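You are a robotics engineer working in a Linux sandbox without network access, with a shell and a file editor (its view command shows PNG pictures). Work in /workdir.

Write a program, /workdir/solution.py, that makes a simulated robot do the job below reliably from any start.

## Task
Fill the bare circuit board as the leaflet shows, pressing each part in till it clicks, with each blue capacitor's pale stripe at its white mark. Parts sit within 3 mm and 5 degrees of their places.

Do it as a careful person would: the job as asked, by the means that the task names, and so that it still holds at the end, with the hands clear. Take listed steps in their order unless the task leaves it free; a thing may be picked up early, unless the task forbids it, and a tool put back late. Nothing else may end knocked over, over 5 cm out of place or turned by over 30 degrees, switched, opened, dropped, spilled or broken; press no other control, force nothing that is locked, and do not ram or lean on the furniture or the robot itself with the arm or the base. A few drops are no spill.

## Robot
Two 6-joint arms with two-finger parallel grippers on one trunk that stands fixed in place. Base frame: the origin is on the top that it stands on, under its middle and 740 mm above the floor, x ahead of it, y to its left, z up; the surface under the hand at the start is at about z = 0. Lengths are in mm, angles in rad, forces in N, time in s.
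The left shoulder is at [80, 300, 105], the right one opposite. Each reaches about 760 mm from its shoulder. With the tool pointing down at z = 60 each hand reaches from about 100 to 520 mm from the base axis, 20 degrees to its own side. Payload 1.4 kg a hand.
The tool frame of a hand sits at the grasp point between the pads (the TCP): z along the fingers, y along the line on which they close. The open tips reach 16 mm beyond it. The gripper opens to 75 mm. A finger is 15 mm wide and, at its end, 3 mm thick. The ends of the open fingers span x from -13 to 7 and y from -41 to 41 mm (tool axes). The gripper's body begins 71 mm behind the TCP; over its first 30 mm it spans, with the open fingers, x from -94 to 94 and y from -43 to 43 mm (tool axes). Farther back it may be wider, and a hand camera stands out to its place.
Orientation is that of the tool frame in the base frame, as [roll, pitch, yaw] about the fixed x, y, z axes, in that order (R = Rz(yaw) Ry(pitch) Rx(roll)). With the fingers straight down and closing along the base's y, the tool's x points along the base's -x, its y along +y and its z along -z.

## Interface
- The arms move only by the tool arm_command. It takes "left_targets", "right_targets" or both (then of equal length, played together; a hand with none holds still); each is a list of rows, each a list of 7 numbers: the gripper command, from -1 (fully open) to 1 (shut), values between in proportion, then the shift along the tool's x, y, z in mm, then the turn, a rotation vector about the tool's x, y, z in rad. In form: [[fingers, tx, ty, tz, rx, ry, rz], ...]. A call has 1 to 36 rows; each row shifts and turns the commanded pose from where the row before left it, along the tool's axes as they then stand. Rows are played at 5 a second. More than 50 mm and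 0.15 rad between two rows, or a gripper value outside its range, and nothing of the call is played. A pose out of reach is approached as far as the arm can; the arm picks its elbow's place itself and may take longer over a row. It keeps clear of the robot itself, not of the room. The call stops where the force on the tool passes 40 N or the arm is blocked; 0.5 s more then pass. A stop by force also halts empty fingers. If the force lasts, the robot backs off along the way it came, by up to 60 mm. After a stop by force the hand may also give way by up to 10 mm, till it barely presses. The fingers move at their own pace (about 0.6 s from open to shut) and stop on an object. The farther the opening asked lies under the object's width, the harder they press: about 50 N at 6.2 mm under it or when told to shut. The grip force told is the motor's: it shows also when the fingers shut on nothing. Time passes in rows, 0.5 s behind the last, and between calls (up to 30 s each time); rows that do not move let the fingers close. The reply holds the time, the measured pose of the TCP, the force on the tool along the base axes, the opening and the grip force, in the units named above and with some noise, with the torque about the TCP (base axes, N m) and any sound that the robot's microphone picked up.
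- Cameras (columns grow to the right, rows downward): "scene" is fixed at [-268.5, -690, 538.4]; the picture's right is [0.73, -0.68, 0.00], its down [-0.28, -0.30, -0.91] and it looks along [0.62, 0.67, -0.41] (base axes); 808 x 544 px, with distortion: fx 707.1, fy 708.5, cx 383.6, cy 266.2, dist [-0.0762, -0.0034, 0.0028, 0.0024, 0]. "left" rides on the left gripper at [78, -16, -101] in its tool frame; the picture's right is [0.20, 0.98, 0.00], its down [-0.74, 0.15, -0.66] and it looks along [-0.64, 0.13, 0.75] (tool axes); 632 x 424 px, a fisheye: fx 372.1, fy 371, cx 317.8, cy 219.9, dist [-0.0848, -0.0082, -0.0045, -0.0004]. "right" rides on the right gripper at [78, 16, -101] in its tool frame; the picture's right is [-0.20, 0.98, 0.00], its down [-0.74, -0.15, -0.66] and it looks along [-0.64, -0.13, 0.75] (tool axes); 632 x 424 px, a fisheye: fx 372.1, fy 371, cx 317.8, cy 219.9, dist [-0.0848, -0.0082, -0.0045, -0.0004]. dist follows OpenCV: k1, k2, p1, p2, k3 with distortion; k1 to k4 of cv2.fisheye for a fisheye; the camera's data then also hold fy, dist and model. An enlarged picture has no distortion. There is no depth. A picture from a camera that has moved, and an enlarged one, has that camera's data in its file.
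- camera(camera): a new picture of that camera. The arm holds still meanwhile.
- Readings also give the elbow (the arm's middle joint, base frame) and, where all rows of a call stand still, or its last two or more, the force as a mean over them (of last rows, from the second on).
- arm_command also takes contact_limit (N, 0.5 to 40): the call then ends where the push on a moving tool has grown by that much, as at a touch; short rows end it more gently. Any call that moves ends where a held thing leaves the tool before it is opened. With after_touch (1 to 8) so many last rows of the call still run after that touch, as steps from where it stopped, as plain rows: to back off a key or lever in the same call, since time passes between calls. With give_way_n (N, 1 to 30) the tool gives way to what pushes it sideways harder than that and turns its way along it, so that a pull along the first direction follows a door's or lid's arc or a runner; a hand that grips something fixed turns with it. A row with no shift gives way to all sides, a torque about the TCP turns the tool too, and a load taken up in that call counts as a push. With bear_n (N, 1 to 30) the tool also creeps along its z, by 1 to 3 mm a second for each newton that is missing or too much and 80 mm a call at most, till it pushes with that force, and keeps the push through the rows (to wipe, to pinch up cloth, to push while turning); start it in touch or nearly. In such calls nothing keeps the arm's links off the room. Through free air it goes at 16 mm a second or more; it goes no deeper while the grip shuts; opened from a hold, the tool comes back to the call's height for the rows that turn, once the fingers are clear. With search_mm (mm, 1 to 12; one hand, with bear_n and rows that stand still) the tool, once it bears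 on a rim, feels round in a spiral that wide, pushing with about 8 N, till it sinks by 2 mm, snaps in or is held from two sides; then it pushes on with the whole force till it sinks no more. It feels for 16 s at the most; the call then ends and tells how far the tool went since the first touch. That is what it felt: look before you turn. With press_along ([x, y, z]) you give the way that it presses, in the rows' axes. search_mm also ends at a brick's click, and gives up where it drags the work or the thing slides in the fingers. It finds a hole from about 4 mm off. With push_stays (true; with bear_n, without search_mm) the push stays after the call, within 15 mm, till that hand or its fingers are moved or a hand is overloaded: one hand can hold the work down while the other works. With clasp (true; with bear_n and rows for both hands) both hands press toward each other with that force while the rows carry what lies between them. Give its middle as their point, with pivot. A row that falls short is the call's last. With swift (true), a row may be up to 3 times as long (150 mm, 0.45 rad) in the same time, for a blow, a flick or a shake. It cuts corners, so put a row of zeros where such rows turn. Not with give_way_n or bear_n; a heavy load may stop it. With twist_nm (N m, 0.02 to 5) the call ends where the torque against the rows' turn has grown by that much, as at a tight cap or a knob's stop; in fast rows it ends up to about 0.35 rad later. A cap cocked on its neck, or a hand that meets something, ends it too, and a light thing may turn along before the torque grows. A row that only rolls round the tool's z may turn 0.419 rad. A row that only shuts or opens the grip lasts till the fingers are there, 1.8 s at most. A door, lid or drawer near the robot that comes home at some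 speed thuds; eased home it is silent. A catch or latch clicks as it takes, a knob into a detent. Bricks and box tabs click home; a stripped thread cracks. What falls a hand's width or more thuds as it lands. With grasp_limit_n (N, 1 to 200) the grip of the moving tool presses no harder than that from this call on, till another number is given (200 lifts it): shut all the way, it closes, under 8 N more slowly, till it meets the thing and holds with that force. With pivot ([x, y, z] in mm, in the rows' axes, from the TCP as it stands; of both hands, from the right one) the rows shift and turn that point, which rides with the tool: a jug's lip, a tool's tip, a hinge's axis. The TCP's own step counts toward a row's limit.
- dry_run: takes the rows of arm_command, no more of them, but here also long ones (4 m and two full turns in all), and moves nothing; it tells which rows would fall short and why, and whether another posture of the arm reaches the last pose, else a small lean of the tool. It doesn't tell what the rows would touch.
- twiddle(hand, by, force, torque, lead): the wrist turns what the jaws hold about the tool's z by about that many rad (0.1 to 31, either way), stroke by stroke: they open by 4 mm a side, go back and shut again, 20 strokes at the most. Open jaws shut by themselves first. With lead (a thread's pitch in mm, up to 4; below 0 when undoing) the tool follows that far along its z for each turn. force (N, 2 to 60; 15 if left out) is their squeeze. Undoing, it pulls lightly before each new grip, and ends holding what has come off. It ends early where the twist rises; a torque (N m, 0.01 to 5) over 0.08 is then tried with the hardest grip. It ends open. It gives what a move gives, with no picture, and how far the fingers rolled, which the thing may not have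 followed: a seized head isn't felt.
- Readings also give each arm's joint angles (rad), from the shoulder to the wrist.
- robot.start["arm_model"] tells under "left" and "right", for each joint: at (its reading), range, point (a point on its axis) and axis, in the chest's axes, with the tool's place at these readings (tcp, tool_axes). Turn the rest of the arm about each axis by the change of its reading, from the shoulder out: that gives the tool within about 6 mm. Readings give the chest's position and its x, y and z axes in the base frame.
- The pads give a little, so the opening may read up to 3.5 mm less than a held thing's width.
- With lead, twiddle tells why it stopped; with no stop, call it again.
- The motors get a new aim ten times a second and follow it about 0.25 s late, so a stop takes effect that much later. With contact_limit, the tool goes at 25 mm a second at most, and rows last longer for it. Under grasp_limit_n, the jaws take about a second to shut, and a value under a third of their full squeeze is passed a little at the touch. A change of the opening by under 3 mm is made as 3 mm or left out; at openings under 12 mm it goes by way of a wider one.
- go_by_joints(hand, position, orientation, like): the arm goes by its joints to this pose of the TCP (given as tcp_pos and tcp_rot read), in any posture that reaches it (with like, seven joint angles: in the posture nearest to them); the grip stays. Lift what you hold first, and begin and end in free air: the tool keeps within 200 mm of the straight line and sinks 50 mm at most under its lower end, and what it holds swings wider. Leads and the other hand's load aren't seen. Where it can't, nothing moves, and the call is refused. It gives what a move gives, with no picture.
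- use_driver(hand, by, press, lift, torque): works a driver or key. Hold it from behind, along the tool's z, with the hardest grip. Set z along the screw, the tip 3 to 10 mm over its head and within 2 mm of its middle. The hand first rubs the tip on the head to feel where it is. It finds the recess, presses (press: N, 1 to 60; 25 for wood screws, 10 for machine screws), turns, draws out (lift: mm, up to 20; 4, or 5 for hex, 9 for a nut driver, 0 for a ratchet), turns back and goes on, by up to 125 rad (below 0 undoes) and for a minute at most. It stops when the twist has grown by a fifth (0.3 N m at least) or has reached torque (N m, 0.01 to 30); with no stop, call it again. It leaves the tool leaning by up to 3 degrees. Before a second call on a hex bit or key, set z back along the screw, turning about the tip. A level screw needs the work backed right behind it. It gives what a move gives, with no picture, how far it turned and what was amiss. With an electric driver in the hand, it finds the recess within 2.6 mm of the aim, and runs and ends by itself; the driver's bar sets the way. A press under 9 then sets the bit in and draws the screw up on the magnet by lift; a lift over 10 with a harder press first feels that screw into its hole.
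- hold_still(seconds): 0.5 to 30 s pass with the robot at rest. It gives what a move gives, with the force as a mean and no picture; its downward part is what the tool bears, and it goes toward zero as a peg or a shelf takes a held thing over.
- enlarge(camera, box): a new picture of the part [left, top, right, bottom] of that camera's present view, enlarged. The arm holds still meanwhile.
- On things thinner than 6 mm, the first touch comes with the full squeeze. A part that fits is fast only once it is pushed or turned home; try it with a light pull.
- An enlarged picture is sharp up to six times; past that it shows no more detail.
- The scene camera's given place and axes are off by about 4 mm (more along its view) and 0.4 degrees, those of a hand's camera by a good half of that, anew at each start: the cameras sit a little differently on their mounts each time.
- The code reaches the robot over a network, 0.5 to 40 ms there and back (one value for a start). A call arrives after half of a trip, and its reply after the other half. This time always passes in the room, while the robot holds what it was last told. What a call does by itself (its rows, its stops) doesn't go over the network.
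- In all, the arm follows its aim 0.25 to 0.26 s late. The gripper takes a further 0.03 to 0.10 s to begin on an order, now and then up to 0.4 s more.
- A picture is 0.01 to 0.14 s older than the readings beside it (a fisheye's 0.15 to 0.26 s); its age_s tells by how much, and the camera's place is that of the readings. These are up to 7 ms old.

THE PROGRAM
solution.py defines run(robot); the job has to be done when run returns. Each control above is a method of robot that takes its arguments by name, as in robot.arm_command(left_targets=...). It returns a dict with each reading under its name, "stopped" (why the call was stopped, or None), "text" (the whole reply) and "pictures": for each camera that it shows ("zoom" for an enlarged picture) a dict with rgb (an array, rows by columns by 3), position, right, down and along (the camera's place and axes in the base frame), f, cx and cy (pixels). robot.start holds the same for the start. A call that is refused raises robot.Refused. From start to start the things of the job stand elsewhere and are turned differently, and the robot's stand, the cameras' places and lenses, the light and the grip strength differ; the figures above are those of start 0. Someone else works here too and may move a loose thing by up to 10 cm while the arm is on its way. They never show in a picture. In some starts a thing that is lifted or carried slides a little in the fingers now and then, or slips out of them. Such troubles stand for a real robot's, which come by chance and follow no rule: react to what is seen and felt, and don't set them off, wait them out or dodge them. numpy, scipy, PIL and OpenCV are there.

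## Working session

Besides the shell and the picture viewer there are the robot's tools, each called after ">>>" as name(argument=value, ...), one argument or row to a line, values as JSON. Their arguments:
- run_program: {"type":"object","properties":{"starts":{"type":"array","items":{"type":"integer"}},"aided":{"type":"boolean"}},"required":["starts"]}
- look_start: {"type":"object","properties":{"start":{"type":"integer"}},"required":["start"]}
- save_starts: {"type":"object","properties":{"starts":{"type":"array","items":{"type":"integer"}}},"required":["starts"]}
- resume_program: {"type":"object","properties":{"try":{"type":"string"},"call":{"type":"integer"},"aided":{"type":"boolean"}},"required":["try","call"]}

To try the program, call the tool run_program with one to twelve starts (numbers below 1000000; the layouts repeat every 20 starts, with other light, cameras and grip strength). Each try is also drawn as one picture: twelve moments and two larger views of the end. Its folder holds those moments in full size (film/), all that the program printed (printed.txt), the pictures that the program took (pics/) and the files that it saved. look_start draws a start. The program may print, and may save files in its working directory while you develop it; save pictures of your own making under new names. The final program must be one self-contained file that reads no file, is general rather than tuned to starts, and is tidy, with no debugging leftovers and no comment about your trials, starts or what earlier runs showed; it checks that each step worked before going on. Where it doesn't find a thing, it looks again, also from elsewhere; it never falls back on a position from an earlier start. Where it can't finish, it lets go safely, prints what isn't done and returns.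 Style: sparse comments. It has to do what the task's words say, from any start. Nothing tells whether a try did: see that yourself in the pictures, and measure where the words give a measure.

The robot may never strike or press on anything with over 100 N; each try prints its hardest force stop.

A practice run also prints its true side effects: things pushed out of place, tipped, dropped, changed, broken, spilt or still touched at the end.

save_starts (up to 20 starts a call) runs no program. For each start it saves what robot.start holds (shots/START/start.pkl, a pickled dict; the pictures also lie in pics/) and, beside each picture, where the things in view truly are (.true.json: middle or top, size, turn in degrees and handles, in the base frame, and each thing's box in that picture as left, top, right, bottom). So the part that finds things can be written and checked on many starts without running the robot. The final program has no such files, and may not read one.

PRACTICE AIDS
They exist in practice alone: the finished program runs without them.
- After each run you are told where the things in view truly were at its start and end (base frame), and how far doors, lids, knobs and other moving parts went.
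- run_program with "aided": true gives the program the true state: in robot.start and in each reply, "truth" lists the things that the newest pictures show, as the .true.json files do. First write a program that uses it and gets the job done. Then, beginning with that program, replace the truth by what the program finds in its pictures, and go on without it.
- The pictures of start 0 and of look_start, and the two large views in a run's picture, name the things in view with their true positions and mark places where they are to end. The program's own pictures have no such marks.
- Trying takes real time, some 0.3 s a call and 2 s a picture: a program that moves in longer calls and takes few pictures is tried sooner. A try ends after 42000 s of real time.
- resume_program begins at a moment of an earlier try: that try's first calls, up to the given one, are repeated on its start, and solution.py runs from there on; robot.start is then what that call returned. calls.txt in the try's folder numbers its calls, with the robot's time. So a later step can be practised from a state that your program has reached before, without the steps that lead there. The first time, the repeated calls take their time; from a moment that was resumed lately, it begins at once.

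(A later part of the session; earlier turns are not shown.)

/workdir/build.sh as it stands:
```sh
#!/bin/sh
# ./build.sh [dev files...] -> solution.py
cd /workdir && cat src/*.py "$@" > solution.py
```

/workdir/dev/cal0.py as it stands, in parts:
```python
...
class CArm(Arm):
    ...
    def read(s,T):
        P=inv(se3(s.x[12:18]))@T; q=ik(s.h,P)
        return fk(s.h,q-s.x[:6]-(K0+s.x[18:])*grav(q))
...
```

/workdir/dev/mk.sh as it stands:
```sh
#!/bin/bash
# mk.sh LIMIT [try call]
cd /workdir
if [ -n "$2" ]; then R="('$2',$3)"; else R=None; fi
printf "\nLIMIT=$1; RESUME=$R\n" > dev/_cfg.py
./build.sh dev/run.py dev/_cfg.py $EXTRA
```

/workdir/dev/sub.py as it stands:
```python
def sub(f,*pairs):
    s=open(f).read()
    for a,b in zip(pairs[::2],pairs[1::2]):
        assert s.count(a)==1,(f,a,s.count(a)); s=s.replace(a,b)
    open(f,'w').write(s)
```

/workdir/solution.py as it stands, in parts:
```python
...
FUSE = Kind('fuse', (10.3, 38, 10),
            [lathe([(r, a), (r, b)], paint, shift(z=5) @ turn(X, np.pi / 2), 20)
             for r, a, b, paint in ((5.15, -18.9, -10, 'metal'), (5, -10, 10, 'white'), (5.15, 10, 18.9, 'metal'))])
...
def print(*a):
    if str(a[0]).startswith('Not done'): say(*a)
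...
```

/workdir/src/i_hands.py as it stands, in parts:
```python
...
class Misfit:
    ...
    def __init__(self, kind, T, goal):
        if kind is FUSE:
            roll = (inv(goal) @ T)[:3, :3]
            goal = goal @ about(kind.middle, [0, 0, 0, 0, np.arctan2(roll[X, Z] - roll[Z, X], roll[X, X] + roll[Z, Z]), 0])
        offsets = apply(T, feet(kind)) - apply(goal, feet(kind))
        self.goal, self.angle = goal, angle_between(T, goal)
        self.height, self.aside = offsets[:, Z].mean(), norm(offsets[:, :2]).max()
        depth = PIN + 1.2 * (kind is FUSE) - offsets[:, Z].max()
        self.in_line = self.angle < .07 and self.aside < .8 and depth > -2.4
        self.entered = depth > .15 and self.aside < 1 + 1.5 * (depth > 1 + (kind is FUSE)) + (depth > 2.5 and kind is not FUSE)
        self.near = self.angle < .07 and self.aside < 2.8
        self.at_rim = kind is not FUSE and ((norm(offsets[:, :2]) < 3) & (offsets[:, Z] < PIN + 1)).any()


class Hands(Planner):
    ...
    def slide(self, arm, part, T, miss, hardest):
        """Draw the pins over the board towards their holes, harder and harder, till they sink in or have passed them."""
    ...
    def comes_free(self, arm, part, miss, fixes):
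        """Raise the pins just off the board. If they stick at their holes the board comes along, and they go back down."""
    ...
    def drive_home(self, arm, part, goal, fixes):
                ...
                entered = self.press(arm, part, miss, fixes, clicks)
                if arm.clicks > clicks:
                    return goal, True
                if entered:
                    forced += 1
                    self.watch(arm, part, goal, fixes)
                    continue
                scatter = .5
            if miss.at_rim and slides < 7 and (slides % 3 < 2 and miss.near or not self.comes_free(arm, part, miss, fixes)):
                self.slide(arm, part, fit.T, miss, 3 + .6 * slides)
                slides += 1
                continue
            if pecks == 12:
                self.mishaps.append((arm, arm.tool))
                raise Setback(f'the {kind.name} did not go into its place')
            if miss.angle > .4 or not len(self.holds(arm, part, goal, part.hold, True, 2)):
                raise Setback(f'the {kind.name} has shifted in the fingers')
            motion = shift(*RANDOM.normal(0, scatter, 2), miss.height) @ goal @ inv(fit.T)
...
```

```bash
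cd /workdir && awk '$1>=650 && $1<=800' runs/040_start161/trace.txt | grep -v "fit #" | cut -c1-150 | head -130
```

```text
651    sight #100 left [-0.3 -0.1 -0.4  0.  -0.  -0.2] [-0.3 -0.1 -0.3]
654   peck [0.1 2.3 8. ] [0.1 2.2 8.4] [ 0.5 -2.1 -0.8]  2 T(39.0 -19.0 64.0) tilt 0
657   peck [0.6 0.3 5.5] [0.6 0.3 5.5] [-0.1  0.3  0.2]  2 T(41.0 -21.0 61.0) tilt 2
658    press [  0.  -26.5 -16.6   2.9  27.7   2.5] [-1.1 -1.2  4.4] [ 42.  -21.1  38.4]
659    press [ -0.  -49.4 -34.3   4.9  50.5   4.5] [-1.5 -0.1 10.7] [ 42.6 -21.6  37.6]
661   probe [-0.5  0.2  5.8] [-0.5  0.2  5.5] [-0.2  1.7  0.3]  2 T(41.0 -21.0 61.0) tilt 3
662    press [ 0.   1.2 -5.1  7.4  6.6  2.3] [-3.  -1.3 -1.3] [ 41.8 -20.5  39.1]
663    slide [0. 0. 0.] [1.  0.4 0.5] [1.4 0.6 3.9]
664    slide [-0.4 -0.2  0. ] [0.7 0.3 0.3] [0.7 0.  3.6]
665    slide [-0.7 -0.3  0. ] [0.5 0.3 0.5] [1.3 0.9 2.9]
666    slide [-1.1 -0.5  0. ] [0.3 0.1 0.4] [0.2 1.1 1.6]
667    slide [-1.4 -0.7  0. ] [ 0.2 -0.   0.6] [1.8 0.7 4.7]
668    slide [-1.8 -0.8  0. ] [0.2 0.  0.7] [2.5 1.3 4.3]
669    slide [-2.2 -1.   0. ] [-0.7 -0.4  0.4] [1.  0.  2.6]
670    slide [-2.5 -1.2  0. ] [-0.6 -0.4  0.5] [0.7 0.9 2.9]
671    slide [-2.9 -1.3  0. ] [1.1 0.4 0.4] [-0.9 -0.4  2.6]
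673   peck [-0.5  0.2  5.8] [-0.5  0.3  5.5] [-0.2  1.7  0.5]  2 T(40.0 -21.0 61.0) tilt 3
674    press [  0.  -26.5 -17.6   1.8  28.7   1.7] [0.2 1.3 6.7] [ 40.5 -21.3  38.4]
675    press [  0.  -49.3 -35.6   5.3  53.8   4. ] [-1.6 -0.6 11. ] [ 40.6 -21.7  37.9]
677   probe [-0.8  0.   5.9] [-0.8  0.1  5.6] [-0.4  2.1  0.2]  2 T(40.0 -21.0 61.0) tilt 3
678    press [ 0.  -1.6 -3.5  3.3  5.6  1. ] [-0.8 -1.3  0.3] [ 40.4 -20.8  39.5]
679    slide [0. 0. 0.] [-0.5 -0.1  0.4] [2.1 0.5 4.7]
680    slide [ 0.4 -0.1  0. ] [-0.2 -0.3  0.3] [1.1 0.  4.5]
681    slide [ 0.8 -0.2  0. ] [ 0.1 -0.4  0.3] [0.2 0.7 5. ]
682    slide [ 1.2 -0.2  0. ] [ 0.1 -0.3  0.2] [-2.2 -1.5  2.5]
683    slide [ 1.6 -0.3  0. ] [ 0.3 -0.7  0.2] [-1.7  0.3  1.4]
684    slide [ 2.  -0.3  0. ] [ 0.6 -0.8  0.3] [0.8 1.8 4.2]
685    slide [ 2.4 -0.3  0. ] [ 1.8 -1.5  0.2] [-5.  -0.4  1.3]
686    slide [ 2.4 -0.3  0. ] [ 0.7 -1.1  0.3] [0.  0.  2.4]
688   peck [-0.6  0.1  5.6] [-0.6  0.1  5.6] [-0.1  0.2  0. ]  2 T(40.0 -21.0 61.0) tilt 1
689    press [  0.  -28.2 -17.5  -2.3  26.6   0.8] [-0.1 -0.1  6.5] [ 41.9 -22.6  38.7]
690    press [  0.  -49.1 -36.2  -1.   51.    5.5] [-1.9 -0.4  9.9] [ 41.3 -23.1  37.5]
692   probe [-0.7  0.1  5.6] [-0.7  0.1  5.6] [-0.1  0.2 -0. ]  2 T(40.0 -21.0 61.0) tilt 1
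693    press [ 0.   1.7 -7.6  5.8  6.5  0.9] [-0.3 -0.8 -0.3] [ 41.3 -21.6  39.5]
697    settle 1.6->0.6 in 4
699   lift [-0.6  0.1  5.8] [-0.6  0.2  5.6] [-0.2  0.8  0.3]  2 T(40.0 -21.0 62.0) tilt 1
703    settle 1.3->0.4 in 4
705   lift [-0.7  0.1  6. ] [-0.7  0.1  5.7] [-0.3  1.3  0.4]  2 T(40.0 -21.0 63.0) tilt 1
707    slide [0. 0. 0.] [-0.6  0.3  0.5] [ 0.4 -0.7  4.1]
708    slide [ 0.4 -0.1  0. ] [-0.5  0.3  0.4] [-1.9  0.3  3. ]
709    slide [ 0.8 -0.2  0. ] [-0.3  0.1  0.5] [-0.8  0.6  3.1]
710    slide [ 1.2 -0.3  0. ] [-0.3  0.1  0.5] [-2.   0.6  3.8]
711    slide [ 1.5 -0.4  0. ] [-0.1 -0.1  0.5] [-1.2 -0.4  3.4]
712    slide [ 1.9 -0.5  0. ] [ 0.  -0.   0.5] [-1.3 -0.4  4.4]
713    slide [ 2.3 -0.6  0. ] [-0.   0.2  0.5] [-2.5 -1.5  2.7]
714    slide [ 2.7 -0.7  0. ] [0.3 0.2 0.5] [-1.5 -0.4  4.6]
715    slide [ 3.1 -0.8  0. ] [ 0.7 -0.2  0.5] [-1.7  0.9  2.8]
716    slide [ 3.5 -0.9  0. ] [ 0.9 -0.7  0.4] [-4.  -1.   3.3]
717    slide [ 3.9 -0.9  0. ] [ 1.3 -0.9  0.4] [-2.7  1.7  4.2]
718    slide [ 4.3 -0.9  0. ] [-0.6 -0.8  0.4] [-0.7 -0.4  3. ]
720   peck [-0.4  0.1  5.6] [-0.4  0.2  5.4] [-0.2  0.9  0.4]  2 T(40.0 -21.0 61.0) tilt 1
721    press [  0.1 -28.1 -16.2   0.   27.6   1. ] [-1.8 -2.1  5. ] [ 42.3 -23.5  38.8]
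722    press [  0.1 -49.5 -35.6   1.8  51.6   1.8] [ 0.   0.4 12.4] [ 42.6 -23.9  38. ]
724   probe [-0.3  0.1  5.6] [-0.3  0.1  5.5] [-0.2  0.7  0.2]  2 T(40.0 -21.0 61.0) tilt 1
725    press [ 0.  -0.9 -4.   4.8  8.2  1.9] [-0.3  0.6  0. ] [ 42.  -22.2  39.6]
726    slide [0. 0. 0.] [-0.1 -0.1  0.3] [2.5 1.2 3.7]
727    slide [ 0.4 -0.1  0. ] [0.1 0.  0. ] [0.4 0.5 3.8]
728    slide [ 0.8 -0.3  0. ] [0.1 0.2 0.1] [1.  0.4 4.5]
729    slide [ 1.1 -0.5  0. ] [0.1 0.2 0.1] [-1.   0.4  2.9]
730    slide [ 1.5 -0.7  0. ] [ 0.1 -0.1 -0.1] [-1.9  0.2  3.3]
731    slide [ 1.8 -0.8  0. ] [ 0.2 -0.   0.1] [-0.6  0.6  2.5]
732    slide [ 2.2 -1.   0. ] [0.2 0.  0.1] [-0.2  1.9  4.1]
733    slide [ 2.6 -1.1  0. ] [-0.1 -0.1  0. ] [-2.8  0.7  3.1]
734    slide [ 2.9 -1.3  0. ] [ 0.4 -0.9  0.1] [-1.4  2.1  3.7]
735    slide [ 3.3 -1.3  0. ] [ 0.7 -1.2  0.2] [-2.4  2.2  3.5]
736    slide [ 3.7 -1.4  0. ] [ 0.6 -1.3  0.2] [-3.8  0.6  2.6]
737    slide [ 4.1 -1.4  0. ] [ 0.7 -1.3  0.1] [-3.1  0.8  3.1]
738    slide [ 4.5 -1.4  0. ] [-1.  -0.6  0. ] [0.4 1.8 3. ]
740   peck [-0.3  0.1  5.6] [-0.3  0.1  5.5] [0.4 0.4 0.1]  2 T(40.0 -21.0 61.0) tilt 1
741    press [  0.1 -27.1 -18.   -2.   27.7   1.5] [-0.6 -0.9  5.9] [ 42.6 -23.8  38.6]
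742    press [  0.1 -50.2 -34.9  -1.7  53.3   2.6] [-1.1  0.3 11. ] [ 42.  -24.3  37.8]
744   probe [-0.1  0.1  5.6] [-0.1  0.1  5.5] [ 0.5  0.  -0.1]  2 T(40.0 -21.0 61.0) tilt 1
745    press [ 1.2 -1.  -4.3  3.2  7.5  1.5] [-1.8 -0.8  0. ] [ 41.7 -22.2  39.6]
746    slide [0. 0. 0.] [0.1 0.3 0.5] [0.2 0.3 3.1]
747    slide [ 0.3 -0.2  0. ] [0.1 0.3 0.4] [0.5 0.1 4.1]
748    slide [ 0.7 -0.4  0. ] [ 0.2 -0.1  0.4] [0.3 0.1 3.8]
749    slide [ 1.1 -0.6  0. ] [ 0.1 -0.   0.1] [-2.6 -0.3  2.3]
750    slide [ 1.4 -0.7  0. ] [0.2 0.1 0.1] [-1.8  0.5  2. ]
751    slide [ 1.8 -0.9  0. ] [ 0.1 -0.1  0.1] [-0.8  0.8  2.7]
752    slide [ 2.2 -1.   0. ] [ 0.6 -0.2  0.1] [-2.9 -0.2  2.8]
753    slide [ 2.5 -1.2  0. ] [ 0.5 -0.2  0.1] [-2.1  1.6  3.4]
754    slide [ 2.9 -1.3  0. ] [ 0.6 -0.7 -0. ] [-1.5  1.3  3.3]
755    slide [ 3.3 -1.4  0. ] [ 1.  -1.4 -0.1] [-3.5  0.2  4.5]
756    slide [ 3.7 -1.4  0. ] [ 2.5 -1.2 -0.4] [-4.4  0.8  3.5]
757    slide [ 4.1 -1.5  0. ] [ 2.4 -1.2 -0.6] [-4.7  0.8  2.3]
758    slide [ 4.5 -1.5  0. ] [ 2.5 -1.3 -0.7] [-4.8  1.   2.3]
759    slide [ 4.9 -1.5  0. ] [ 2.3 -1.4 -0.6] [-5.1  0.   1.8]
760    slide [ 5.3 -1.5  0. ] [ 0.4 -0.6 -0.6] [-1.1  0.6  1.6]
762   peck [1.3 0.1 4.9] [1.3 0.1 4.9] [0.3 0.1 0.1]  2 T(41.0 -21.0 61.0) tilt 1
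767    settle 1.6->0.9 in 5
769   lift [1.4 0.1 4.9] [1.4 0.1 4.9] [ 0.4 -0.   0.1]  2 T(41.0 -21.0 61.0) tilt 1
771    settle 1.9->0.6 in 2
773   lift [1.3 0.1 5.1] [1.3 0.1 5. ] [0.3 0.6 0.1]  2 T(43.0 -21.0 62.0) tilt 1
775    slide [0. 0. 0.] [ 1.5  0.4 -0.3] [0.9 0.4 2.9]
776    slide [-0.4 -0.1  0. ] [0.8 0.8 0.1] [1.2 1.1 2.8]
777    slide [-0.8 -0.2  0. ] [ 0.   0.7 -0.1] [-1.  -0.4  2.1]
778    slide [-1.1 -0.4  0. ] [ 0.   0.6 -0.2] [0.1 0.9 3.8]
779    slide [-1.5 -0.6  0. ] [-0.1  0.6 -0.1] [0.7 1.  2.1]
780    slide [-1.8 -0.7  0. ] [-0.   0.5 -0.1] [0.9 0.8 4.9]
781    slide [-2.2 -0.9  0. ] [-0.   0.5 -0.1] [ 0.3 -0.3  2.9]
782    slide [-2.6 -1.1  0. ] [-0.1  0.6 -0. ] [1.9 2.1 4.5]
783    slide [-2.9 -1.2  0. ] [-0.3  0.5 -0.2] [3.6 2.1 3.7]
784    slide [-3.3 -1.4  0. ] [-0.7  0.3 -0.3] [2.7 2.2 1.8]
785    slide [-3.7 -1.6  0. ] [-0.4  0.7 -0.2] [3.4 1.2 2.6]
786    slide [-4.  -1.8  0. ] [-0.4  0.8 -0.2] [3.2 2.  3.7]
787    slide [-4.4 -2.   0. ] [-0.7  1.  -0.3] [1.9 1.6 1.9]
788    slide [-4.7 -2.2  0. ] [-0.5  0.8 -0.1] [4.  1.9 2.4]
789    slide [-5.  -2.4  0. ] [-0.3  0.7 -0.2] [4.3 3.  3.2]
790    slide [-5.4 -2.6  0. ] [1.9 2.  0. ] [-0.8  0.   4. ]
792   peck [1.2 0.2 4.8] [1.2 0.2 4.7] [0.3 0.5 0.3]  2 T(42.0 -21.0 61.0) tilt 1
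793    slide [0. 0. 0.] [ 1.9  0.6 -0.1] [ 0.2 -0.7  3.8]
794    slide [-0.4 -0.1  0. ] [ 1.7  0.7 -0.1] [0.9 0.  3. ]
795    slide [-0.8 -0.2  0. ] [ 1.3  0.4 -0.2] [2.3 0.5 3.5]
796    slide [-1.2 -0.3  0. ] [ 0.9  0.2 -0.1] [ 1.2 -0.6  3.5]
797    slide [-1.6 -0.4  0. ] [0.5 0.5 0.1] [2.9 1.1 3.1]
798    slide [-1.9 -0.5  0. ] [ 0.7  0.2 -0.1] [0.8 0.8 3.4]
799    slide [-2.3 -0.6  0. ] [ 0.6  0.3 -0.3] [1.6 0.6 2.7]
800    slide [-2.7 -0.7  0. ] [ 0.6  0.4 -0.3] [1.9 1.5 2.5]
```

```bash
cd /workdir && df -h . | tail -1 && du -sh runs && python dev/sum.py 040 | cut -c1-700
```

```text
/dev/vda        252G  6.8G   75G   9% /
5.2G	runs
040_start161
  172 fuse: pick inse.. snap3
  204 red header: pick put_ pick hand inse.. snap4
  274 white header: pick hand inse.. snap4
  321 film capacitor: pick hand inse..p4.9 snap5
  376 film capacitor: pick hand inse..p4.4 snap4
  424 relay: pick inse..p4.3 snap5
  455 resistor: pick inse..p3.9 snap4
  491 resistor: pick hand inse..p3.2 snap3
  535 rectifier: pick hand inse.. snap4
  588 choke: pick hand inse.. snap4
  634 capacitor: pick inse..p5.8s.p5.9s.p5.6^^s.p5.6s.p5.6s.^^s.s. snap19
  820 capacitor: pick inse.. snap4
  852 capacitor: pick hand inse..p3.6 snap4
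  903 capacitor: pick hand inse..p4.3 snap3
040_start162
  179 fuse: pick put_ pick inse.... snap3
  238 red header: NOPLAN pick hand put_ pick hand inse.. snap3
  334 white header: pick hand inse.. snap4
  384 film capacitor: pick hand inse..p3.9 snap4
  433 film capacitor: pick hand inse..s.s.^^.s.s.^^.p3.7 snap4
  558 relay: pick inse.p4.6 snap4
  593 resistor: pick put_ pick hand inse..s.s.^^..p4.9 snap4
  700 resistor: NOPLAN pick hand NOPLAN NOPLAN [729 there is no way to handle the resistor] set_ put_ pick hand inse...s.s.^^s. snap4
  839 rectifier: pick hand inse.. snap5
  890 choke: pick hand inse.. snap4
  948 capacitor: pick hand [965 the capacitor has shifted in the fingers] hand inse.p4.3 snap4
  1010 capacitor: pick hand inse.s.s. snap3
  1078 capacitor: pick hand inse.. snap4
  1129 capacitor: pick put_ pick hand inse.^.s.s.^^.s.s.^^. snap4
040_start163
  182 fuse: pick inse.. snap3
  212 red header: pick put_ pick put_ pick hand inse.. snap4
  301 white header: pick hand inse..s. snap4
  356 film capacitor: pick hand inse..p4. snap4
  409 film capacitor: pick hand inse...s.s.^^s. snap4
  514 relay: pick hand inse..p4.4 snap5
  562 resistor: NOPLAN pick hand NOPLAN put_ pick hand inse..p4.4 snap4
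  647 resistor: NOPLAN pick hand NOPLAN NOPLAN [677 there is no way to handle the resistor] set_ put_ pick hand inse..p4.7 snap4
  744 rectifier: pick hand inse..s. snap4
  801 choke: pick hand inse.. snap4
  846 capacitor: pick [864 the right hand did not get hold of the capacitor] find2 pick hand inse..p4.6 snap4
  926 capacitor: pick hand inse..s.s.^^.s. snap4
  1022 capacitor: pick hand inse..s.s. snap4
   find pick hand inse.s.s.^^.s.p4.4 snap4
040_start164
  169 fuse: pick inse.. snap4
  198 red header: pick hand inse.. snap3
  246 white header: pick hand inse.. snap3
  293 film capacitor: pick hand inse.. snap4
  341 film capacitor: pick hand inse..p3.7 snap4
  394 relay: pick inse..p4.3 snap5
  431 resistor: pick put_ pick hand inse...p4.3 snap4
  503 resistor: pick put_ pick hand inse..^ [569 the resistor has shifted in the fingers] inse..p3.5 snap3
  595 rectifier: NOPLAN NOPLAN pick [597 the right arm could not reach] [598 the right arm could not reach] [599 the right arm could not reach] [599 the right arm has no free way] NOPLAN NOPLAN pick [604 the right arm could not reach] [605 the right arm could not reach] [606 the right arm could not reach] [606 the right arm has no free way] NOPLAN NOPLAN pick [611 the right arm could not reach] [612 the right arm could not reach] [613 the right arm could not reach] [613 the right arm has no free way] NOPLAN NOPLAN pick [618 the right arm could not reach] [619 the right arm could not reach] [620 the right arm could not reach] [620 the right arm has no free way] [623 the right arm could not re
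040_start165
  175 fuse: pick put_ pick inse.. snap3
  222 red header: pick hand inse..s. snap3
  280 white header: pick hand inse.. snap4
  324 film capacitor: pick hand inse..p4.2 snap4
  375 film capacitor: pick hand inse..p4.5 snap4
  426 relay: pick inse.s.p4.1 snap4
  465 resistor: pick hand inse..p5. snap4
  520 resistor: pick hand [534 the left arm stopped: stopped in row 25 (left hand): the held thing le] find2 pick hand inse..s.s.^^s.s. snap3
  664 rectifier: pick hand inse.. snap4
  716 choke: pick hand inse.s.s.^^. snap4
  798 capacitor: pick hand [832 the right hand did not get hold of the capacitor] hand [859 the right hand did not get hold of the capacitor] hand [884 the right hand did not get hold of the capacitor] set_ put_ pick hand inse..p3.4 snap4
  954 capacitor: pick hand inse..s.s. snap3
  1028 capacitor: pick hand [1048 the capacitor has shifted in the fingers] hand inse..p4.1 snap4
  1091 capacitor: pick put_ pick hand inse..s.s.^^.s.s.^^s.s.s..p3.4 snap4
040_start166
  179 fuse: pick inse.. snap4
  212 red header: pick hand inse.. snap4
  255 white header: pick put_ pick hand inse.. snap4
  323 film capacitor: pick hand inse..p4.3 snap4
  369 film capacitor: pick hand inse..s.s. snap4
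  442 relay: pick inse..p4.3 snap4
  476 resistor: pick hand inse..p4.5 snap4
  522 resistor: pick hand inse..p2.9 snap3
  573 rectifier: pick hand inse.. snap4
  620 choke: pick hand inse.s. snap4
  672 capacitor: pick hand inse..s. snap4
  726 capacitor: pick [729 the capacitor is not where it was] find2 pick hand inse..p4.3 snap5
  791 capacitor: pick hand inse.s.p5.1s.^^s.p5.9s.p5.6s.p5.7^^.s.p5.1 snap16
  978 capacitor: pick hand inse..p4.6 snap5
```

```bash
cd /workdir && python - <<'E'
exec(open('dev/sub.py').read())
sub('src/i_hands.py',
"self.in_line = self.angle < .07 and self.aside < .8 and depth > -2.4",
"self.in_line = self.angle < .07 and self.aside < .8 + 1.2 * (depth > .4 and kind is not FUSE) and depth > -2.4",
"if miss.at_rim and slides < 7 and (slides % 3 < 2 and miss.near or not self.comes_free(arm, part, miss, fixes)):\n                self.slide(arm, part, fit.T, miss, 3 + .6 * slides)",
"if miss.at_rim and slides < 11 and (slides % 3 < 2 and miss.near or not self.comes_free(arm, part, miss, fixes)):\n                self.slide(arm, part, fit.T, miss, min(3.4 + .6 * slides, 7.5))")
E
dev/mk.sh 0 && python -c "import solution" && rm -rf dev/src_042 && cp -r src dev/src_042 && tail -2 solution.py
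```

```text
LIMIT=0; RESUME=None
```

>>> run_program(
  starts=[167,169,170,171,184,173],
  aided=true,
)

```text
start 167: the program ran to its end; ended at 1892 s after 1047 calls; force stops 0; side effects: none; picture: runs/042_start167/film.png
truly, at the start (base frame, mm): cartridge fuse middle [267.0, -18.0, 20.0], turned 171.0 degrees; white header middle [348.0, -179.0, 20.0], turned 78.0 degrees; red header middle [239.0, -223.0, 20.0], turned -14.0 degrees; film capacitor middle [393.0, 182.0, 21.0], turned 165.0 degrees; film capacitor middle [374.0, -333.0, 12.0], turned 93.0 degrees; power relay middle [524.0, 4.0, 28.0], turned -109.0 degrees; cement resistor middle [329.0, 155.0, 20.0], turned 149.0 degrees; cement resistor middle [250.0, 80.0, 20.0], turned 130.0 degrees; finned rectifier middle [427.0, -177.0, 23.0], turned -80.0 degrees; ring choke middle [501.0, -53.0, 25.0], turned 4.0 degrees; electrolytic capacitor middle [483.0, 250.0, 31.0], turned 66.0 degrees; electrolytic capacitor middle [533.0, 106.0, 31.0], turned -5.0 degrees; electrolytic capacitor middle [527.0, -148.0, 31.0], turned 16.0 degrees; electrolytic capacitor middle [517.0, -220.0, 31.0], turned -79.0 degrees; bare board middle [403.0, -20.0, 38.0], turned -90.0 degrees; board kit pallet middle [493.0, -20.0, 20.0], turned -90.0 degrees
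truly, at the end (base frame, mm): cartridge fuse middle [357.0, -32.0, 42.0], turned -90.0 degrees; white header middle [357.0, 58.0, 37.0], turned 90.0 degrees; red header middle [357.0, -104.0, 37.0], turned 90.0 degrees; film capacitor middle [399.0, -38.0, 41.0], turned -90.0 degrees; film capacitor middle [399.0, 2.0, 41.0], turned 90.0 degrees; power relay middle [399.0, 48.0, 41.0], turned -90.0 degrees; cement resistor middle [357.0, 29.0, 43.0], turned -90.0 degrees; cement resistor middle [357.0, 5.0, 44.0], turned 90.0 degrees; finned rectifier middle [358.0, -76.0, 47.0], turned -90.0 degrees; ring choke middle [399.0, -84.0, 49.0], turned 90.0 degrees; electrolytic capacitor middle [444.0, -83.0, 56.0], turned -90.0 degrees; electrolytic capacitor middle [444.0, -41.0, 56.0], turned -90.0 degrees; electrolytic capacitor middle [444.0, 1.0, 56.0], turned -90.0 degrees; electrolytic capacitor middle [444.0, 43.0, 56.0], turned -90.0 degrees; bare board middle [403.0, -20.0, 38.0], turned -90.0 degrees; board kit pallet middle [493.0, -20.0, 20.0], turned -90.0 degrees
14 seated 1047 calls 266 s cpu

start 169: the program ran to its end; ended at 1952 s after 1071 calls; force stops 0; side effects: none; picture: runs/042_start169/film.png
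truly, at the start (base frame, mm): cartridge fuse middle [204.0, -201.0, 15.0], turned -1.0 degrees; white header middle [337.0, 301.0, 20.0], turned 99.0 degrees; red header middle [270.0, -197.0, 20.0], turned -89.0 degrees; film capacitor middle [433.0, 275.0, 21.0], turned -136.0 degrees; film capacitor middle [443.0, -260.0, 21.0], turned 121.0 degrees; power relay middle [437.0, 359.0, 16.0], turned -87.0 degrees; cement resistor middle [246.0, 218.0, 20.0], turned 150.0 degrees; cement resistor middle [227.0, 123.0, 20.0], turned -13.0 degrees; finned rectifier middle [354.0, -220.0, 23.0], turned -68.0 degrees; ring choke middle [217.0, -143.0, 25.0], turned 165.0 degrees; electrolytic capacitor middle [527.0, 300.0, 31.0], turned -1.0 degrees; electrolytic capacitor middle [445.0, 229.0, 31.0], turned 147.0 degrees; electrolytic capacitor middle [506.0, -87.0, 30.0], turned 96.0 degrees; electrolytic capacitor middle [599.0, -344.0, 16.0], turned 129.0 degrees; bare board middle [403.0, 30.0, 38.0], turned -90.0 degrees; board kit pallet middle [493.0, 30.0, 20.0], turned -90.0 degrees
truly, at the end (base frame, mm): cartridge fuse middle [357.0, 18.0, 42.0], turned 90.0 degrees; white header middle [357.0, 108.0, 37.0], turned 89.0 degrees; red header middle [357.0, -54.0, 37.0], turned 89.0 degrees; film capacitor middle [399.0, 12.0, 41.0], turned 90.0 degrees; film capacitor middle [399.0, 53.0, 41.0], turned 90.0 degrees; power relay middle [399.0, 98.0, 41.0], turned -90.0 degrees; cement resistor middle [357.0, 81.0, 43.0], turned -90.0 degrees; cement resistor middle [357.0, 57.0, 43.0], turned -90.0 degrees; finned rectifier middle [358.0, -26.0, 47.0], turned -90.0 degrees; ring choke middle [399.0, -34.0, 49.0], turned 90.0 degrees; electrolytic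 capacitor middle [443.0, -33.0, 56.0], turned -90.0 degrees; electrolytic capacitor middle [444.0, 9.0, 56.0], turned -90.0 degrees; electrolytic capacitor middle [444.0, 93.0, 56.0], turned -90.0 degrees; electrolytic capacitor middle [444.0, 51.0, 56.0], turned -90.0 degrees; bare board middle [403.0, 30.0, 38.0], turned -90.0 degrees; board kit pallet middle [493.0, 30.0, 20.0], turned -90.0 degrees
14 seated 1071 calls 294 s cpu

start 170: the program ran to its end; ended at 1887 s after 1002 calls; force stops 0; side effects: none; picture: runs/042_start170/film.png
truly, at the start (base frame, mm): cartridge fuse middle [543.0, -364.0, 20.0], turned -180.0 degrees; white header middle [438.0, 81.0, 20.0], turned -33.0 degrees; red header middle [231.0, -310.0, 20.0], turned -69.0 degrees; film capacitor middle [431.0, 148.0, 21.0], turned -167.0 degrees; film capacitor middle [359.0, -275.0, 21.0], turned 42.0 degrees; power relay middle [280.0, 210.0, 28.0], turned -175.0 degrees; cement resistor middle [197.0, -121.0, 5.0], turned 148.0 degrees; cement resistor middle [314.0, 15.0, 20.0], turned -51.0 degrees; finned rectifier middle [302.0, -95.0, 23.0], turned 80.0 degrees; ring choke middle [163.0, -11.0, 10.0], turned -67.0 degrees; electrolytic capacitor middle [530.0, 205.0, 31.0], turned 115.0 degrees; electrolytic capacitor middle [524.0, 132.0, 31.0], turned 64.0 degrees; electrolytic capacitor middle [523.0, -140.0, 31.0], turned 113.0 degrees; electrolytic capacitor middle [449.0, -277.0, 31.0], turned 25.0 degrees; bare board middle [403.0, -70.0, 38.0], turned -90.0 degrees; board kit pallet middle [493.0, -70.0, 20.0], turned -90.0 degrees
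truly, at the end (base frame, mm): cartridge fuse middle [357.0, -82.0, 42.0], turned -90.0 degrees; white header middle [357.0, 8.0, 37.0], turned 89.0 degrees; red header middle [357.0, -154.0, 37.0], turned 90.0 degrees; film capacitor middle [399.0, -88.0, 41.0], turned 90.0 degrees; film capacitor middle [399.0, -48.0, 41.0], turned 90.0 degrees; power relay middle [399.0, -2.0, 41.0], turned -90.0 degrees; cement resistor middle [357.0, -20.0, 43.0], turned 90.0 degrees; cement resistor middle [357.0, -44.0, 43.0], turned 90.0 degrees; finned rectifier middle [358.0, -126.0, 47.0], turned -90.0 degrees; ring choke middle [399.0, -134.0, 49.0], turned -90.0 degrees; electrolytic capacitor middle [444.0, -49.0, 56.0], turned -90.0 degrees; electrolytic capacitor middle [443.0, -133.0, 56.0], turned -90.0 degrees; electrolytic capacitor middle [444.0, -91.0, 56.0], turned -90.0 degrees; electrolytic capacitor middle [443.0, -7.0, 56.0], turned -90.0 degrees; bare board middle [403.0, -70.0, 38.0], turned -90.0 degrees; board kit pallet middle [493.0, -70.0, 20.0], turned -90.0 degrees
14 seated 1002 calls 252 s cpu

start 171: the program ran to its end; ended at 1818 s after 993 calls; force stops 0; side effects: none; picture: runs/042_start171/film.png
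truly, at the start (base frame, mm): cartridge fuse middle [276.0, -26.0, 20.0], turned -137.0 degrees; white header middle [258.0, 49.0, 20.0], turned -54.0 degrees; red header middle [571.0, -292.0, 20.0], turned -170.0 degrees; film capacitor middle [333.0, 161.0, 21.0], turned 17.0 degrees; film capacitor middle [390.0, -303.0, 21.0], turned -170.0 degrees; power relay middle [407.0, 188.0, 29.0], turned 135.0 degrees; cement resistor middle [454.0, 255.0, 20.0], turned -34.0 degrees; cement resistor middle [298.0, 57.0, 20.0], turned -90.0 degrees; finned rectifier middle [346.0, -207.0, 23.0], turned 70.0 degrees; ring choke middle [229.0, -296.0, 25.0], turned -170.0 degrees; electrolytic capacitor middle [554.0, 157.0, 30.0], turned -2.0 degrees; electrolytic capacitor middle [447.0, 132.0, 31.0], turned 75.0 degrees; electrolytic capacitor middle [441.0, -251.0, 31.0], turned -21.0 degrees; electrolytic capacitor middle [518.0, -298.0, 31.0], turned 153.0 degrees; bare board middle [403.0, -20.0, 38.0], turned -90.0 degrees; board kit pallet middle [493.0, -20.0, 20.0], turned -90.0 degrees
truly, at the end (base frame, mm): cartridge fuse middle [357.0, -31.0, 42.0], turned -90.0 degrees; white header middle [357.0, 58.0, 37.0], turned 90.0 degrees; red header middle [357.0, -104.0, 37.0], turned -91.0 degrees; film capacitor middle [399.0, -38.0, 41.0], turned -90.0 degrees; film capacitor middle [399.0, 3.0, 41.0], turned 90.0 degrees; power relay middle [399.0, 48.0, 41.0], turned -90.0 degrees; cement resistor middle [357.0, 6.0, 43.0], turned 90.0 degrees; cement resistor middle [357.0, 30.0, 43.0], turned -90.0 degrees; finned rectifier middle [359.0, -76.0, 47.0], turned -90.0 degrees; ring choke middle [399.0, -84.0, 49.0], turned 90.0 degrees; electrolytic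 capacitor middle [444.0, -83.0, 56.0], turned -90.0 degrees; electrolytic capacitor middle [445.0, -41.0, 56.0], turned -90.0 degrees; electrolytic capacitor middle [445.0, 43.0, 56.0], turned -90.0 degrees; electrolytic capacitor middle [445.0, 1.0, 56.0], turned -90.0 degrees; bare board middle [403.0, -20.0, 38.0], turned -90.0 degrees; board kit pallet middle [493.0, -20.0, 20.0], turned -90.0 degrees
14 seated 993 calls 273 s cpu

start 184: the program ran to its end; ended at 2049 s after 1062 calls; force stops 0; side effects: none; picture: runs/042_start184/film.png
truly, at the start (base frame, mm): cartridge fuse middle [289.0, -92.0, 20.0], turned 139.0 degrees; white header middle [251.0, 86.0, 20.0], turned 0.0 degrees; red header middle [217.0, -148.0, 20.0], turned 112.0 degrees; film capacitor middle [440.0, 170.0, 21.0], turned -13.0 degrees; film capacitor middle [353.0, -257.0, 21.0], turned -19.0 degrees; power relay middle [545.0, 250.0, 28.0], turned -159.0 degrees; cement resistor middle [517.0, 29.0, 20.0], turned -124.0 degrees; cement resistor middle [534.0, 295.0, 5.0], turned -77.0 degrees; finned rectifier middle [201.0, -300.0, 16.0], turned -134.0 degrees; ring choke middle [485.0, -153.0, 28.0], turned -72.0 degrees; electrolytic capacitor middle [535.0, 199.0, 31.0], turned -83.0 degrees; electrolytic capacitor middle [486.0, 111.0, 30.0], turned -99.0 degrees; electrolytic capacitor middle [523.0, -93.0, 31.0], turned -64.0 degrees; electrolytic capacitor middle [470.0, -217.0, 30.0], turned 144.0 degrees; bare board middle [403.0, -20.0, 38.0], turned -90.0 degrees; board kit pallet middle [493.0, -20.0, 20.0], turned -90.0 degrees
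truly, at the end (base frame, mm): cartridge fuse middle [357.0, -32.0, 42.0], turned -90.0 degrees; white header middle [358.0, 58.0, 37.0], turned -90.0 degrees; red header middle [357.0, -104.0, 37.0], turned -91.0 degrees; film capacitor middle [399.0, -39.0, 41.0], turned 90.0 degrees; film capacitor middle [400.0, 2.0, 41.0], turned 90.0 degrees; power relay middle [400.0, 48.0, 41.0], turned -90.0 degrees; cement resistor middle [358.0, 30.0, 43.0], turned 90.0 degrees; cement resistor middle [358.0, 6.0, 43.0], turned 90.0 degrees; finned rectifier middle [359.0, -76.0, 47.0], turned -90.0 degrees; ring choke middle [399.0, -84.0, 49.0], turned 90.0 degrees; electrolytic capacitor middle [445.0, 1.0, 56.0], turned -90.0 degrees; electrolytic capacitor middle [444.0, -41.0, 56.0], turned -90.0 degrees; electrolytic capacitor middle [445.0, -83.0, 56.0], turned -90.0 degrees; electrolytic capacitor middle [445.0, 43.0, 56.0], turned -90.0 degrees; bare board middle [404.0, -20.0, 38.0], turned -90.0 degrees; board kit pallet middle [493.0, -20.0, 20.0], turned -90.0 degrees
14 seated 1062 calls 302 s cpu

start 173: the program ran to its end; ended at 1697 s after 928 calls; force stops 0; side effects: none; picture: runs/042_start173/film.png
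truly, at the start (base frame, mm): cartridge fuse middle [125.0, -171.0, 5.0], turned 56.0 degrees; white header middle [428.0, 244.0, 10.0], turned -70.0 degrees; red header middle [162.0, -117.0, 20.0], turned 70.0 degrees; film capacitor middle [280.0, 172.0, 21.0], turned -138.0 degrees; film capacitor middle [346.0, -351.0, 21.0], turned -148.0 degrees; power relay middle [203.0, 162.0, 28.0], turned -29.0 degrees; cement resistor middle [381.0, 214.0, 20.0], turned -65.0 degrees; cement resistor middle [403.0, 48.0, 20.0], turned 76.0 degrees; finned rectifier middle [363.0, -298.0, 33.0], turned -61.0 degrees; ring choke middle [380.0, -214.0, 25.0], turned -117.0 degrees; electrolytic capacitor middle [383.0, 169.0, 31.0], turned -90.0 degrees; electrolytic capacitor middle [459.0, 118.0, 30.0], turned -81.0 degrees; electrolytic capacitor middle [478.0, -171.0, 31.0], turned -53.0 degrees; electrolytic capacitor middle [404.0, -279.0, 31.0], turned -61.0 degrees; bare board middle [353.0, -70.0, 38.0], turned -90.0 degrees; board kit pallet middle [443.0, -70.0, 20.0], turned -90.0 degrees
truly, at the end (base frame, mm): cartridge fuse middle [306.0, -81.0, 43.0], turned 90.0 degrees; white header middle [306.0, 8.0, 37.0], turned -90.0 degrees; red header middle [306.0, -154.0, 37.0], turned -90.0 degrees; film capacitor middle [348.0, -48.0, 41.0], turned 90.0 degrees; film capacitor middle [348.0, -87.0, 41.0], turned -90.0 degrees; power relay middle [348.0, -2.0, 41.0], turned -90.0 degrees; cement resistor middle [306.0, -20.0, 43.0], turned 90.0 degrees; cement resistor middle [306.0, -44.0, 43.0], turned -90.0 degrees; finned rectifier middle [308.0, -126.0, 47.0], turned -90.0 degrees; ring choke middle [348.0, -134.0, 49.0], turned -90.0 degrees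; electrolytic capacitor middle [393.0, -91.0, 56.0], turned -90.0 degrees; electrolytic capacitor middle [393.0, -48.0, 56.0], turned -90.0 degrees; electrolytic capacitor middle [393.0, -133.0, 56.0], turned -90.0 degrees; electrolytic capacitor middle [393.0, -7.0, 56.0], turned -90.0 degrees; bare board middle [352.0, -70.0, 38.0], turned -90.0 degrees; leaflet middle [614.0, -70.0, 148.0], turned -90.0 degrees
14 seated 928 calls 202 s cpu
```

```bash
cd /workdir; python dev/sum.py 042 | cut -c1-260
```

```text
042_start167
  177 fuse: pick inse.. snap3
  218 red header: pick put_ pick hand inse.. snap3
  288 white header: pick hand [317 the left hand did not get hold of the white header] hand inse.. snap4
  360 film capacitor: pick hand inse..p4.7 [402 the left arm has no free way] snap4
  409 film capacitor: pick hand inse..p4.6 snap4
  460 relay: pick inse..p4.4 snap4
  504 resistor: pick hand inse..p3.9 snap4
  555 resistor: pick hand inse..s.p2.7 snap3
  619 rectifier: pick hand inse.. snap4
  666 choke: pick hand inse.. snap3
  715 capacitor: pick hand inse.s.s.^^s.s.p4.1 snap4
  840 capacitor: pick [854 the right arm could not reach] find2 pick hand inse.^. snap4
  930 capacitor: pick hand inse.s.p4.5 snap4
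  993 capacitor: pick hand inse..p4.3 snap4
042_start169
  181 fuse: pick inse.. snap3
  214 red header: pick put_ pick hand inse..s. snap4
  285 white header: pick hand inse.s. snap3
  334 film capacitor: pick hand inse..p4.6 snap4
  388 film capacitor: pick hand inse..p4.6 snap4
  442 relay: pick hand inse.p4.3 snap4
  489 resistor: pick hand inse..p4.1 snap4
  540 resistor: pick put_ pick hand inse.. snap4
  612 rectifier: pick hand inse.. snap4
  661 choke: pick hand hand hand inse.^.s. snap3
  766 capacitor: pick hand inse..s.s.^^s.s. snap4
  891 capacitor: pick hand inse..p3.9 snap4
  955 capacitor: pick hand inse.s. snap3
  1012 capacitor: pick hand inse..p4.3 snap4
042_start170
  182 fuse: pick inse.. snap4
  221 red header: pick put_ pick hand inse.. snap3
  289 white header: pick hand inse.. snap4
  346 film capacitor: pick hand inse..p5. snap4
  404 film capacitor: pick hand inse.^.p4.1 snap4
  466 relay: pick inse.s.p4.1 snap4
  505 resistor: pick hand inse..p4.6 snap4
  560 resistor: pick put_ pick hand inse...p4.7 snap4
  635 rectifier: pick hand inse.. snap4
  679 choke: pick hand inse.^. snap4
  739 capacitor: pick hand inse.. snap4
  790 capacitor: pick hand inse.s.p5.7s. snap7
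  870 capacitor: pick hand inse.. snap4
  921 capacitor: pick hand inse..s.s. snap4
042_start171
  181 fuse: pick inse.. snap3
  215 red header: NOPLAN pick hand put_ pick hand inse.. snap4
  298 white header: pick hand inse.. snap5
  344 film capacitor: pick hand inse.. snap4
  393 film capacitor: pick hand inse..p4.7 snap4
  438 relay: pick put_ pick inse.^. snap4
  500 resistor: pick hand inse..p4.5 snap5
  552 resistor: pick hand inse.^.s. snap3
  616 rectifier: pick hand inse.. snap4
  671 choke: pick hand inse.. snap4
  718 capacitor: pick hand inse.s. snap4
  776 capacitor: pick hand inse..s.p4.6 snap4
  842 capacitor: pick hand inse..p4.4 snap4
  889 capacitor: pick hand inse..s.s.^^..s. snap5
042_start173
  179 fuse: NOPLAN pick inse.. snap4
  209 red header: pick hand inse..s. snap4
  277 white header: pick hand inse.. snap5
  328 film capacitor: pick hand inse..p4.3 snap4
  379 film capacitor: pick hand inse.^.s.s. snap4
  458 relay: pick inse.s.p4.2 snap5
  497 resistor: pick hand inse.. snap3
  542 resistor: NOPLAN pick hand inse..p4.4 snap4
  596 rectifier: pick inse.. snap4
  627 choke: pick hand inse.s.^^.s. snap4
  704 capacitor: pick hand inse.^. snap4
  759 capacitor: pick hand inse.. snap4
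  805 capacitor: pick hand inse..s. snap4
  870 capacitor: pick hand inse..p3.2 snap4
042_start184
  182 fuse: pick [186 the fuse is not where it was] find2 pick inse.. snap3
  226 red header: pick hand inse..s. snap4
  275 white header: pick hand inse.^. snap3
  332 film capacitor: pick hand inse..p4.8 snap4
  382 film capacitor: pick hand inse..p4.5 snap5
  427 relay: pick inse. [448 the relay has shifted in the fingers] hand [458 the relay has shifted in the fingers] inse..p4.3 snap5
  486 resistor: pick put_ pick hand [521 the left arm stopped: stopped in row 23 (left hand): the held thing le] find2 pick hand put_ pick hand inse..p4.5 snap4
  618 resistor: pick put_ pick hand inse..s. snap3
  691 rectifier: NOPLAN NOPLAN NOPLAN [691 there is no way to handle the rectifier] set_ pick set_ put_ pick [720 the rectifier is not where it was] find2 pick hand inse.. snap3
  783 choke: pick hand inse..s. snap4
  844 capacitor: pick hand inse.s.p4. snap4
  904 capacitor: pick hand inse.. snap4
  957 capacitor: pick hand inse..p4.4 snap4
  1007 capacitor: pick hand inse..p4.4 snap4
```

```bash
cd /workdir && ./build.sh && python - <<'E'
import ast,re,collections
s=open('solution.py').read()
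t=ast.parse(s)
names=collections.Counter(re.findall(r'[A-Za-z_]\w*',s))
for n in ast.walk(t):
    if isinstance(n,(ast.FunctionDef,ast.ClassDef)) and names[n.name]<2: print('unused def',n.name)
    if isinstance(n,ast.Name) and isinstance(n.ctx,ast.Store) and names[n.id]<2: print('unused var',n.id,n.lineno)
    if isinstance(n,(ast.Import,ast.ImportFrom)):
        for a in n.names:
            if names[(a.asname or a.name)]<2: print('unused import',a.name)
st={n.attr for n in ast.walk(t) if isinstance(n,ast.Attribute) and isinstance(n.ctx,ast.Store)}
ld={n.attr for n in ast.walk(t) if isinstance(n,ast.Attribute) and isinstance(n.ctx,ast.Load)}
print('stored never read',st-ld)
for f in ast.walk(t):
    if isinstance(f,ast.FunctionDef):
        loads={n.id for n in ast.walk(f) if isinstance(n,ast.Name) and isinstance(n.ctx,ast.Load)}
        for a in f.args.args:
            if a.arg not in loads and a.arg!='self': print('unused arg',f.name,a.arg)
        for n in ast.walk(f):
            if isinstance(n,ast.Name) and isinstance(n.ctx,ast.Store) and n.id not in loads and n.id!='_': print('unused local',f.name,n.id)
print(max(map(len,s.split('\n'))))
E
grep -n '#' solution.py | cut -c1-190; grep -n 'open(\|pickle\|print(' solution.py
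```

```text
unused import least_squares
unused def __getitem__
unused def __len__
stored never read {'force', 'paints'}
unused local calibrate cameras
unused local calibrate cameras
155
22:# ---------------------------------------------------------------- poses
90:# ---------------------------------------------------------------- shapes
245:# ---------------------------------------------------------------- the kit
368:# ---------------------------------------------------------------- the robot's build
473:# ---------------------------------------------------------------- pictures
688:# ---------------------------------------------------------------- parts in pictures
690:# Each paint's colours under white balance: runs from a dark to a light shade, with their spread and share.
945:# The paints that give a thing away, the kinds that it may then be, and its rough radius.
977:# ---------------------------------------------------------------- the arms
984:# The errors of an arm: its joints' offsets, its camera's mount, the controller's own correction, its sag, and its foot's place.
1076:    # -- where things truly are
1127:    # -- what the arm takes up
1175:    # -- moving
1183:                # The controller rounds each row, so the next row makes up for it.
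1310:    # -- looking
1342:# ---------------------------------------------------------------- grips
1431:# ---------------------------------------------------------------- finding the parts
1633:# ---------------------------------------------------------------- planning
1830:# ---------------------------------------------------------------- handling a part
2116:            # The pads and the joints' play give, so the readings run ahead of the pins.
2153:                # A part that is held askew jams; let go for a moment, it settles into its holes.
2224:# ---------------------------------------------------------------- the job
2352:            print(trouble)
2392:            print(f'Not done: the {kind.name} at ({x}, {y}) mm from the middle of the board.')
```

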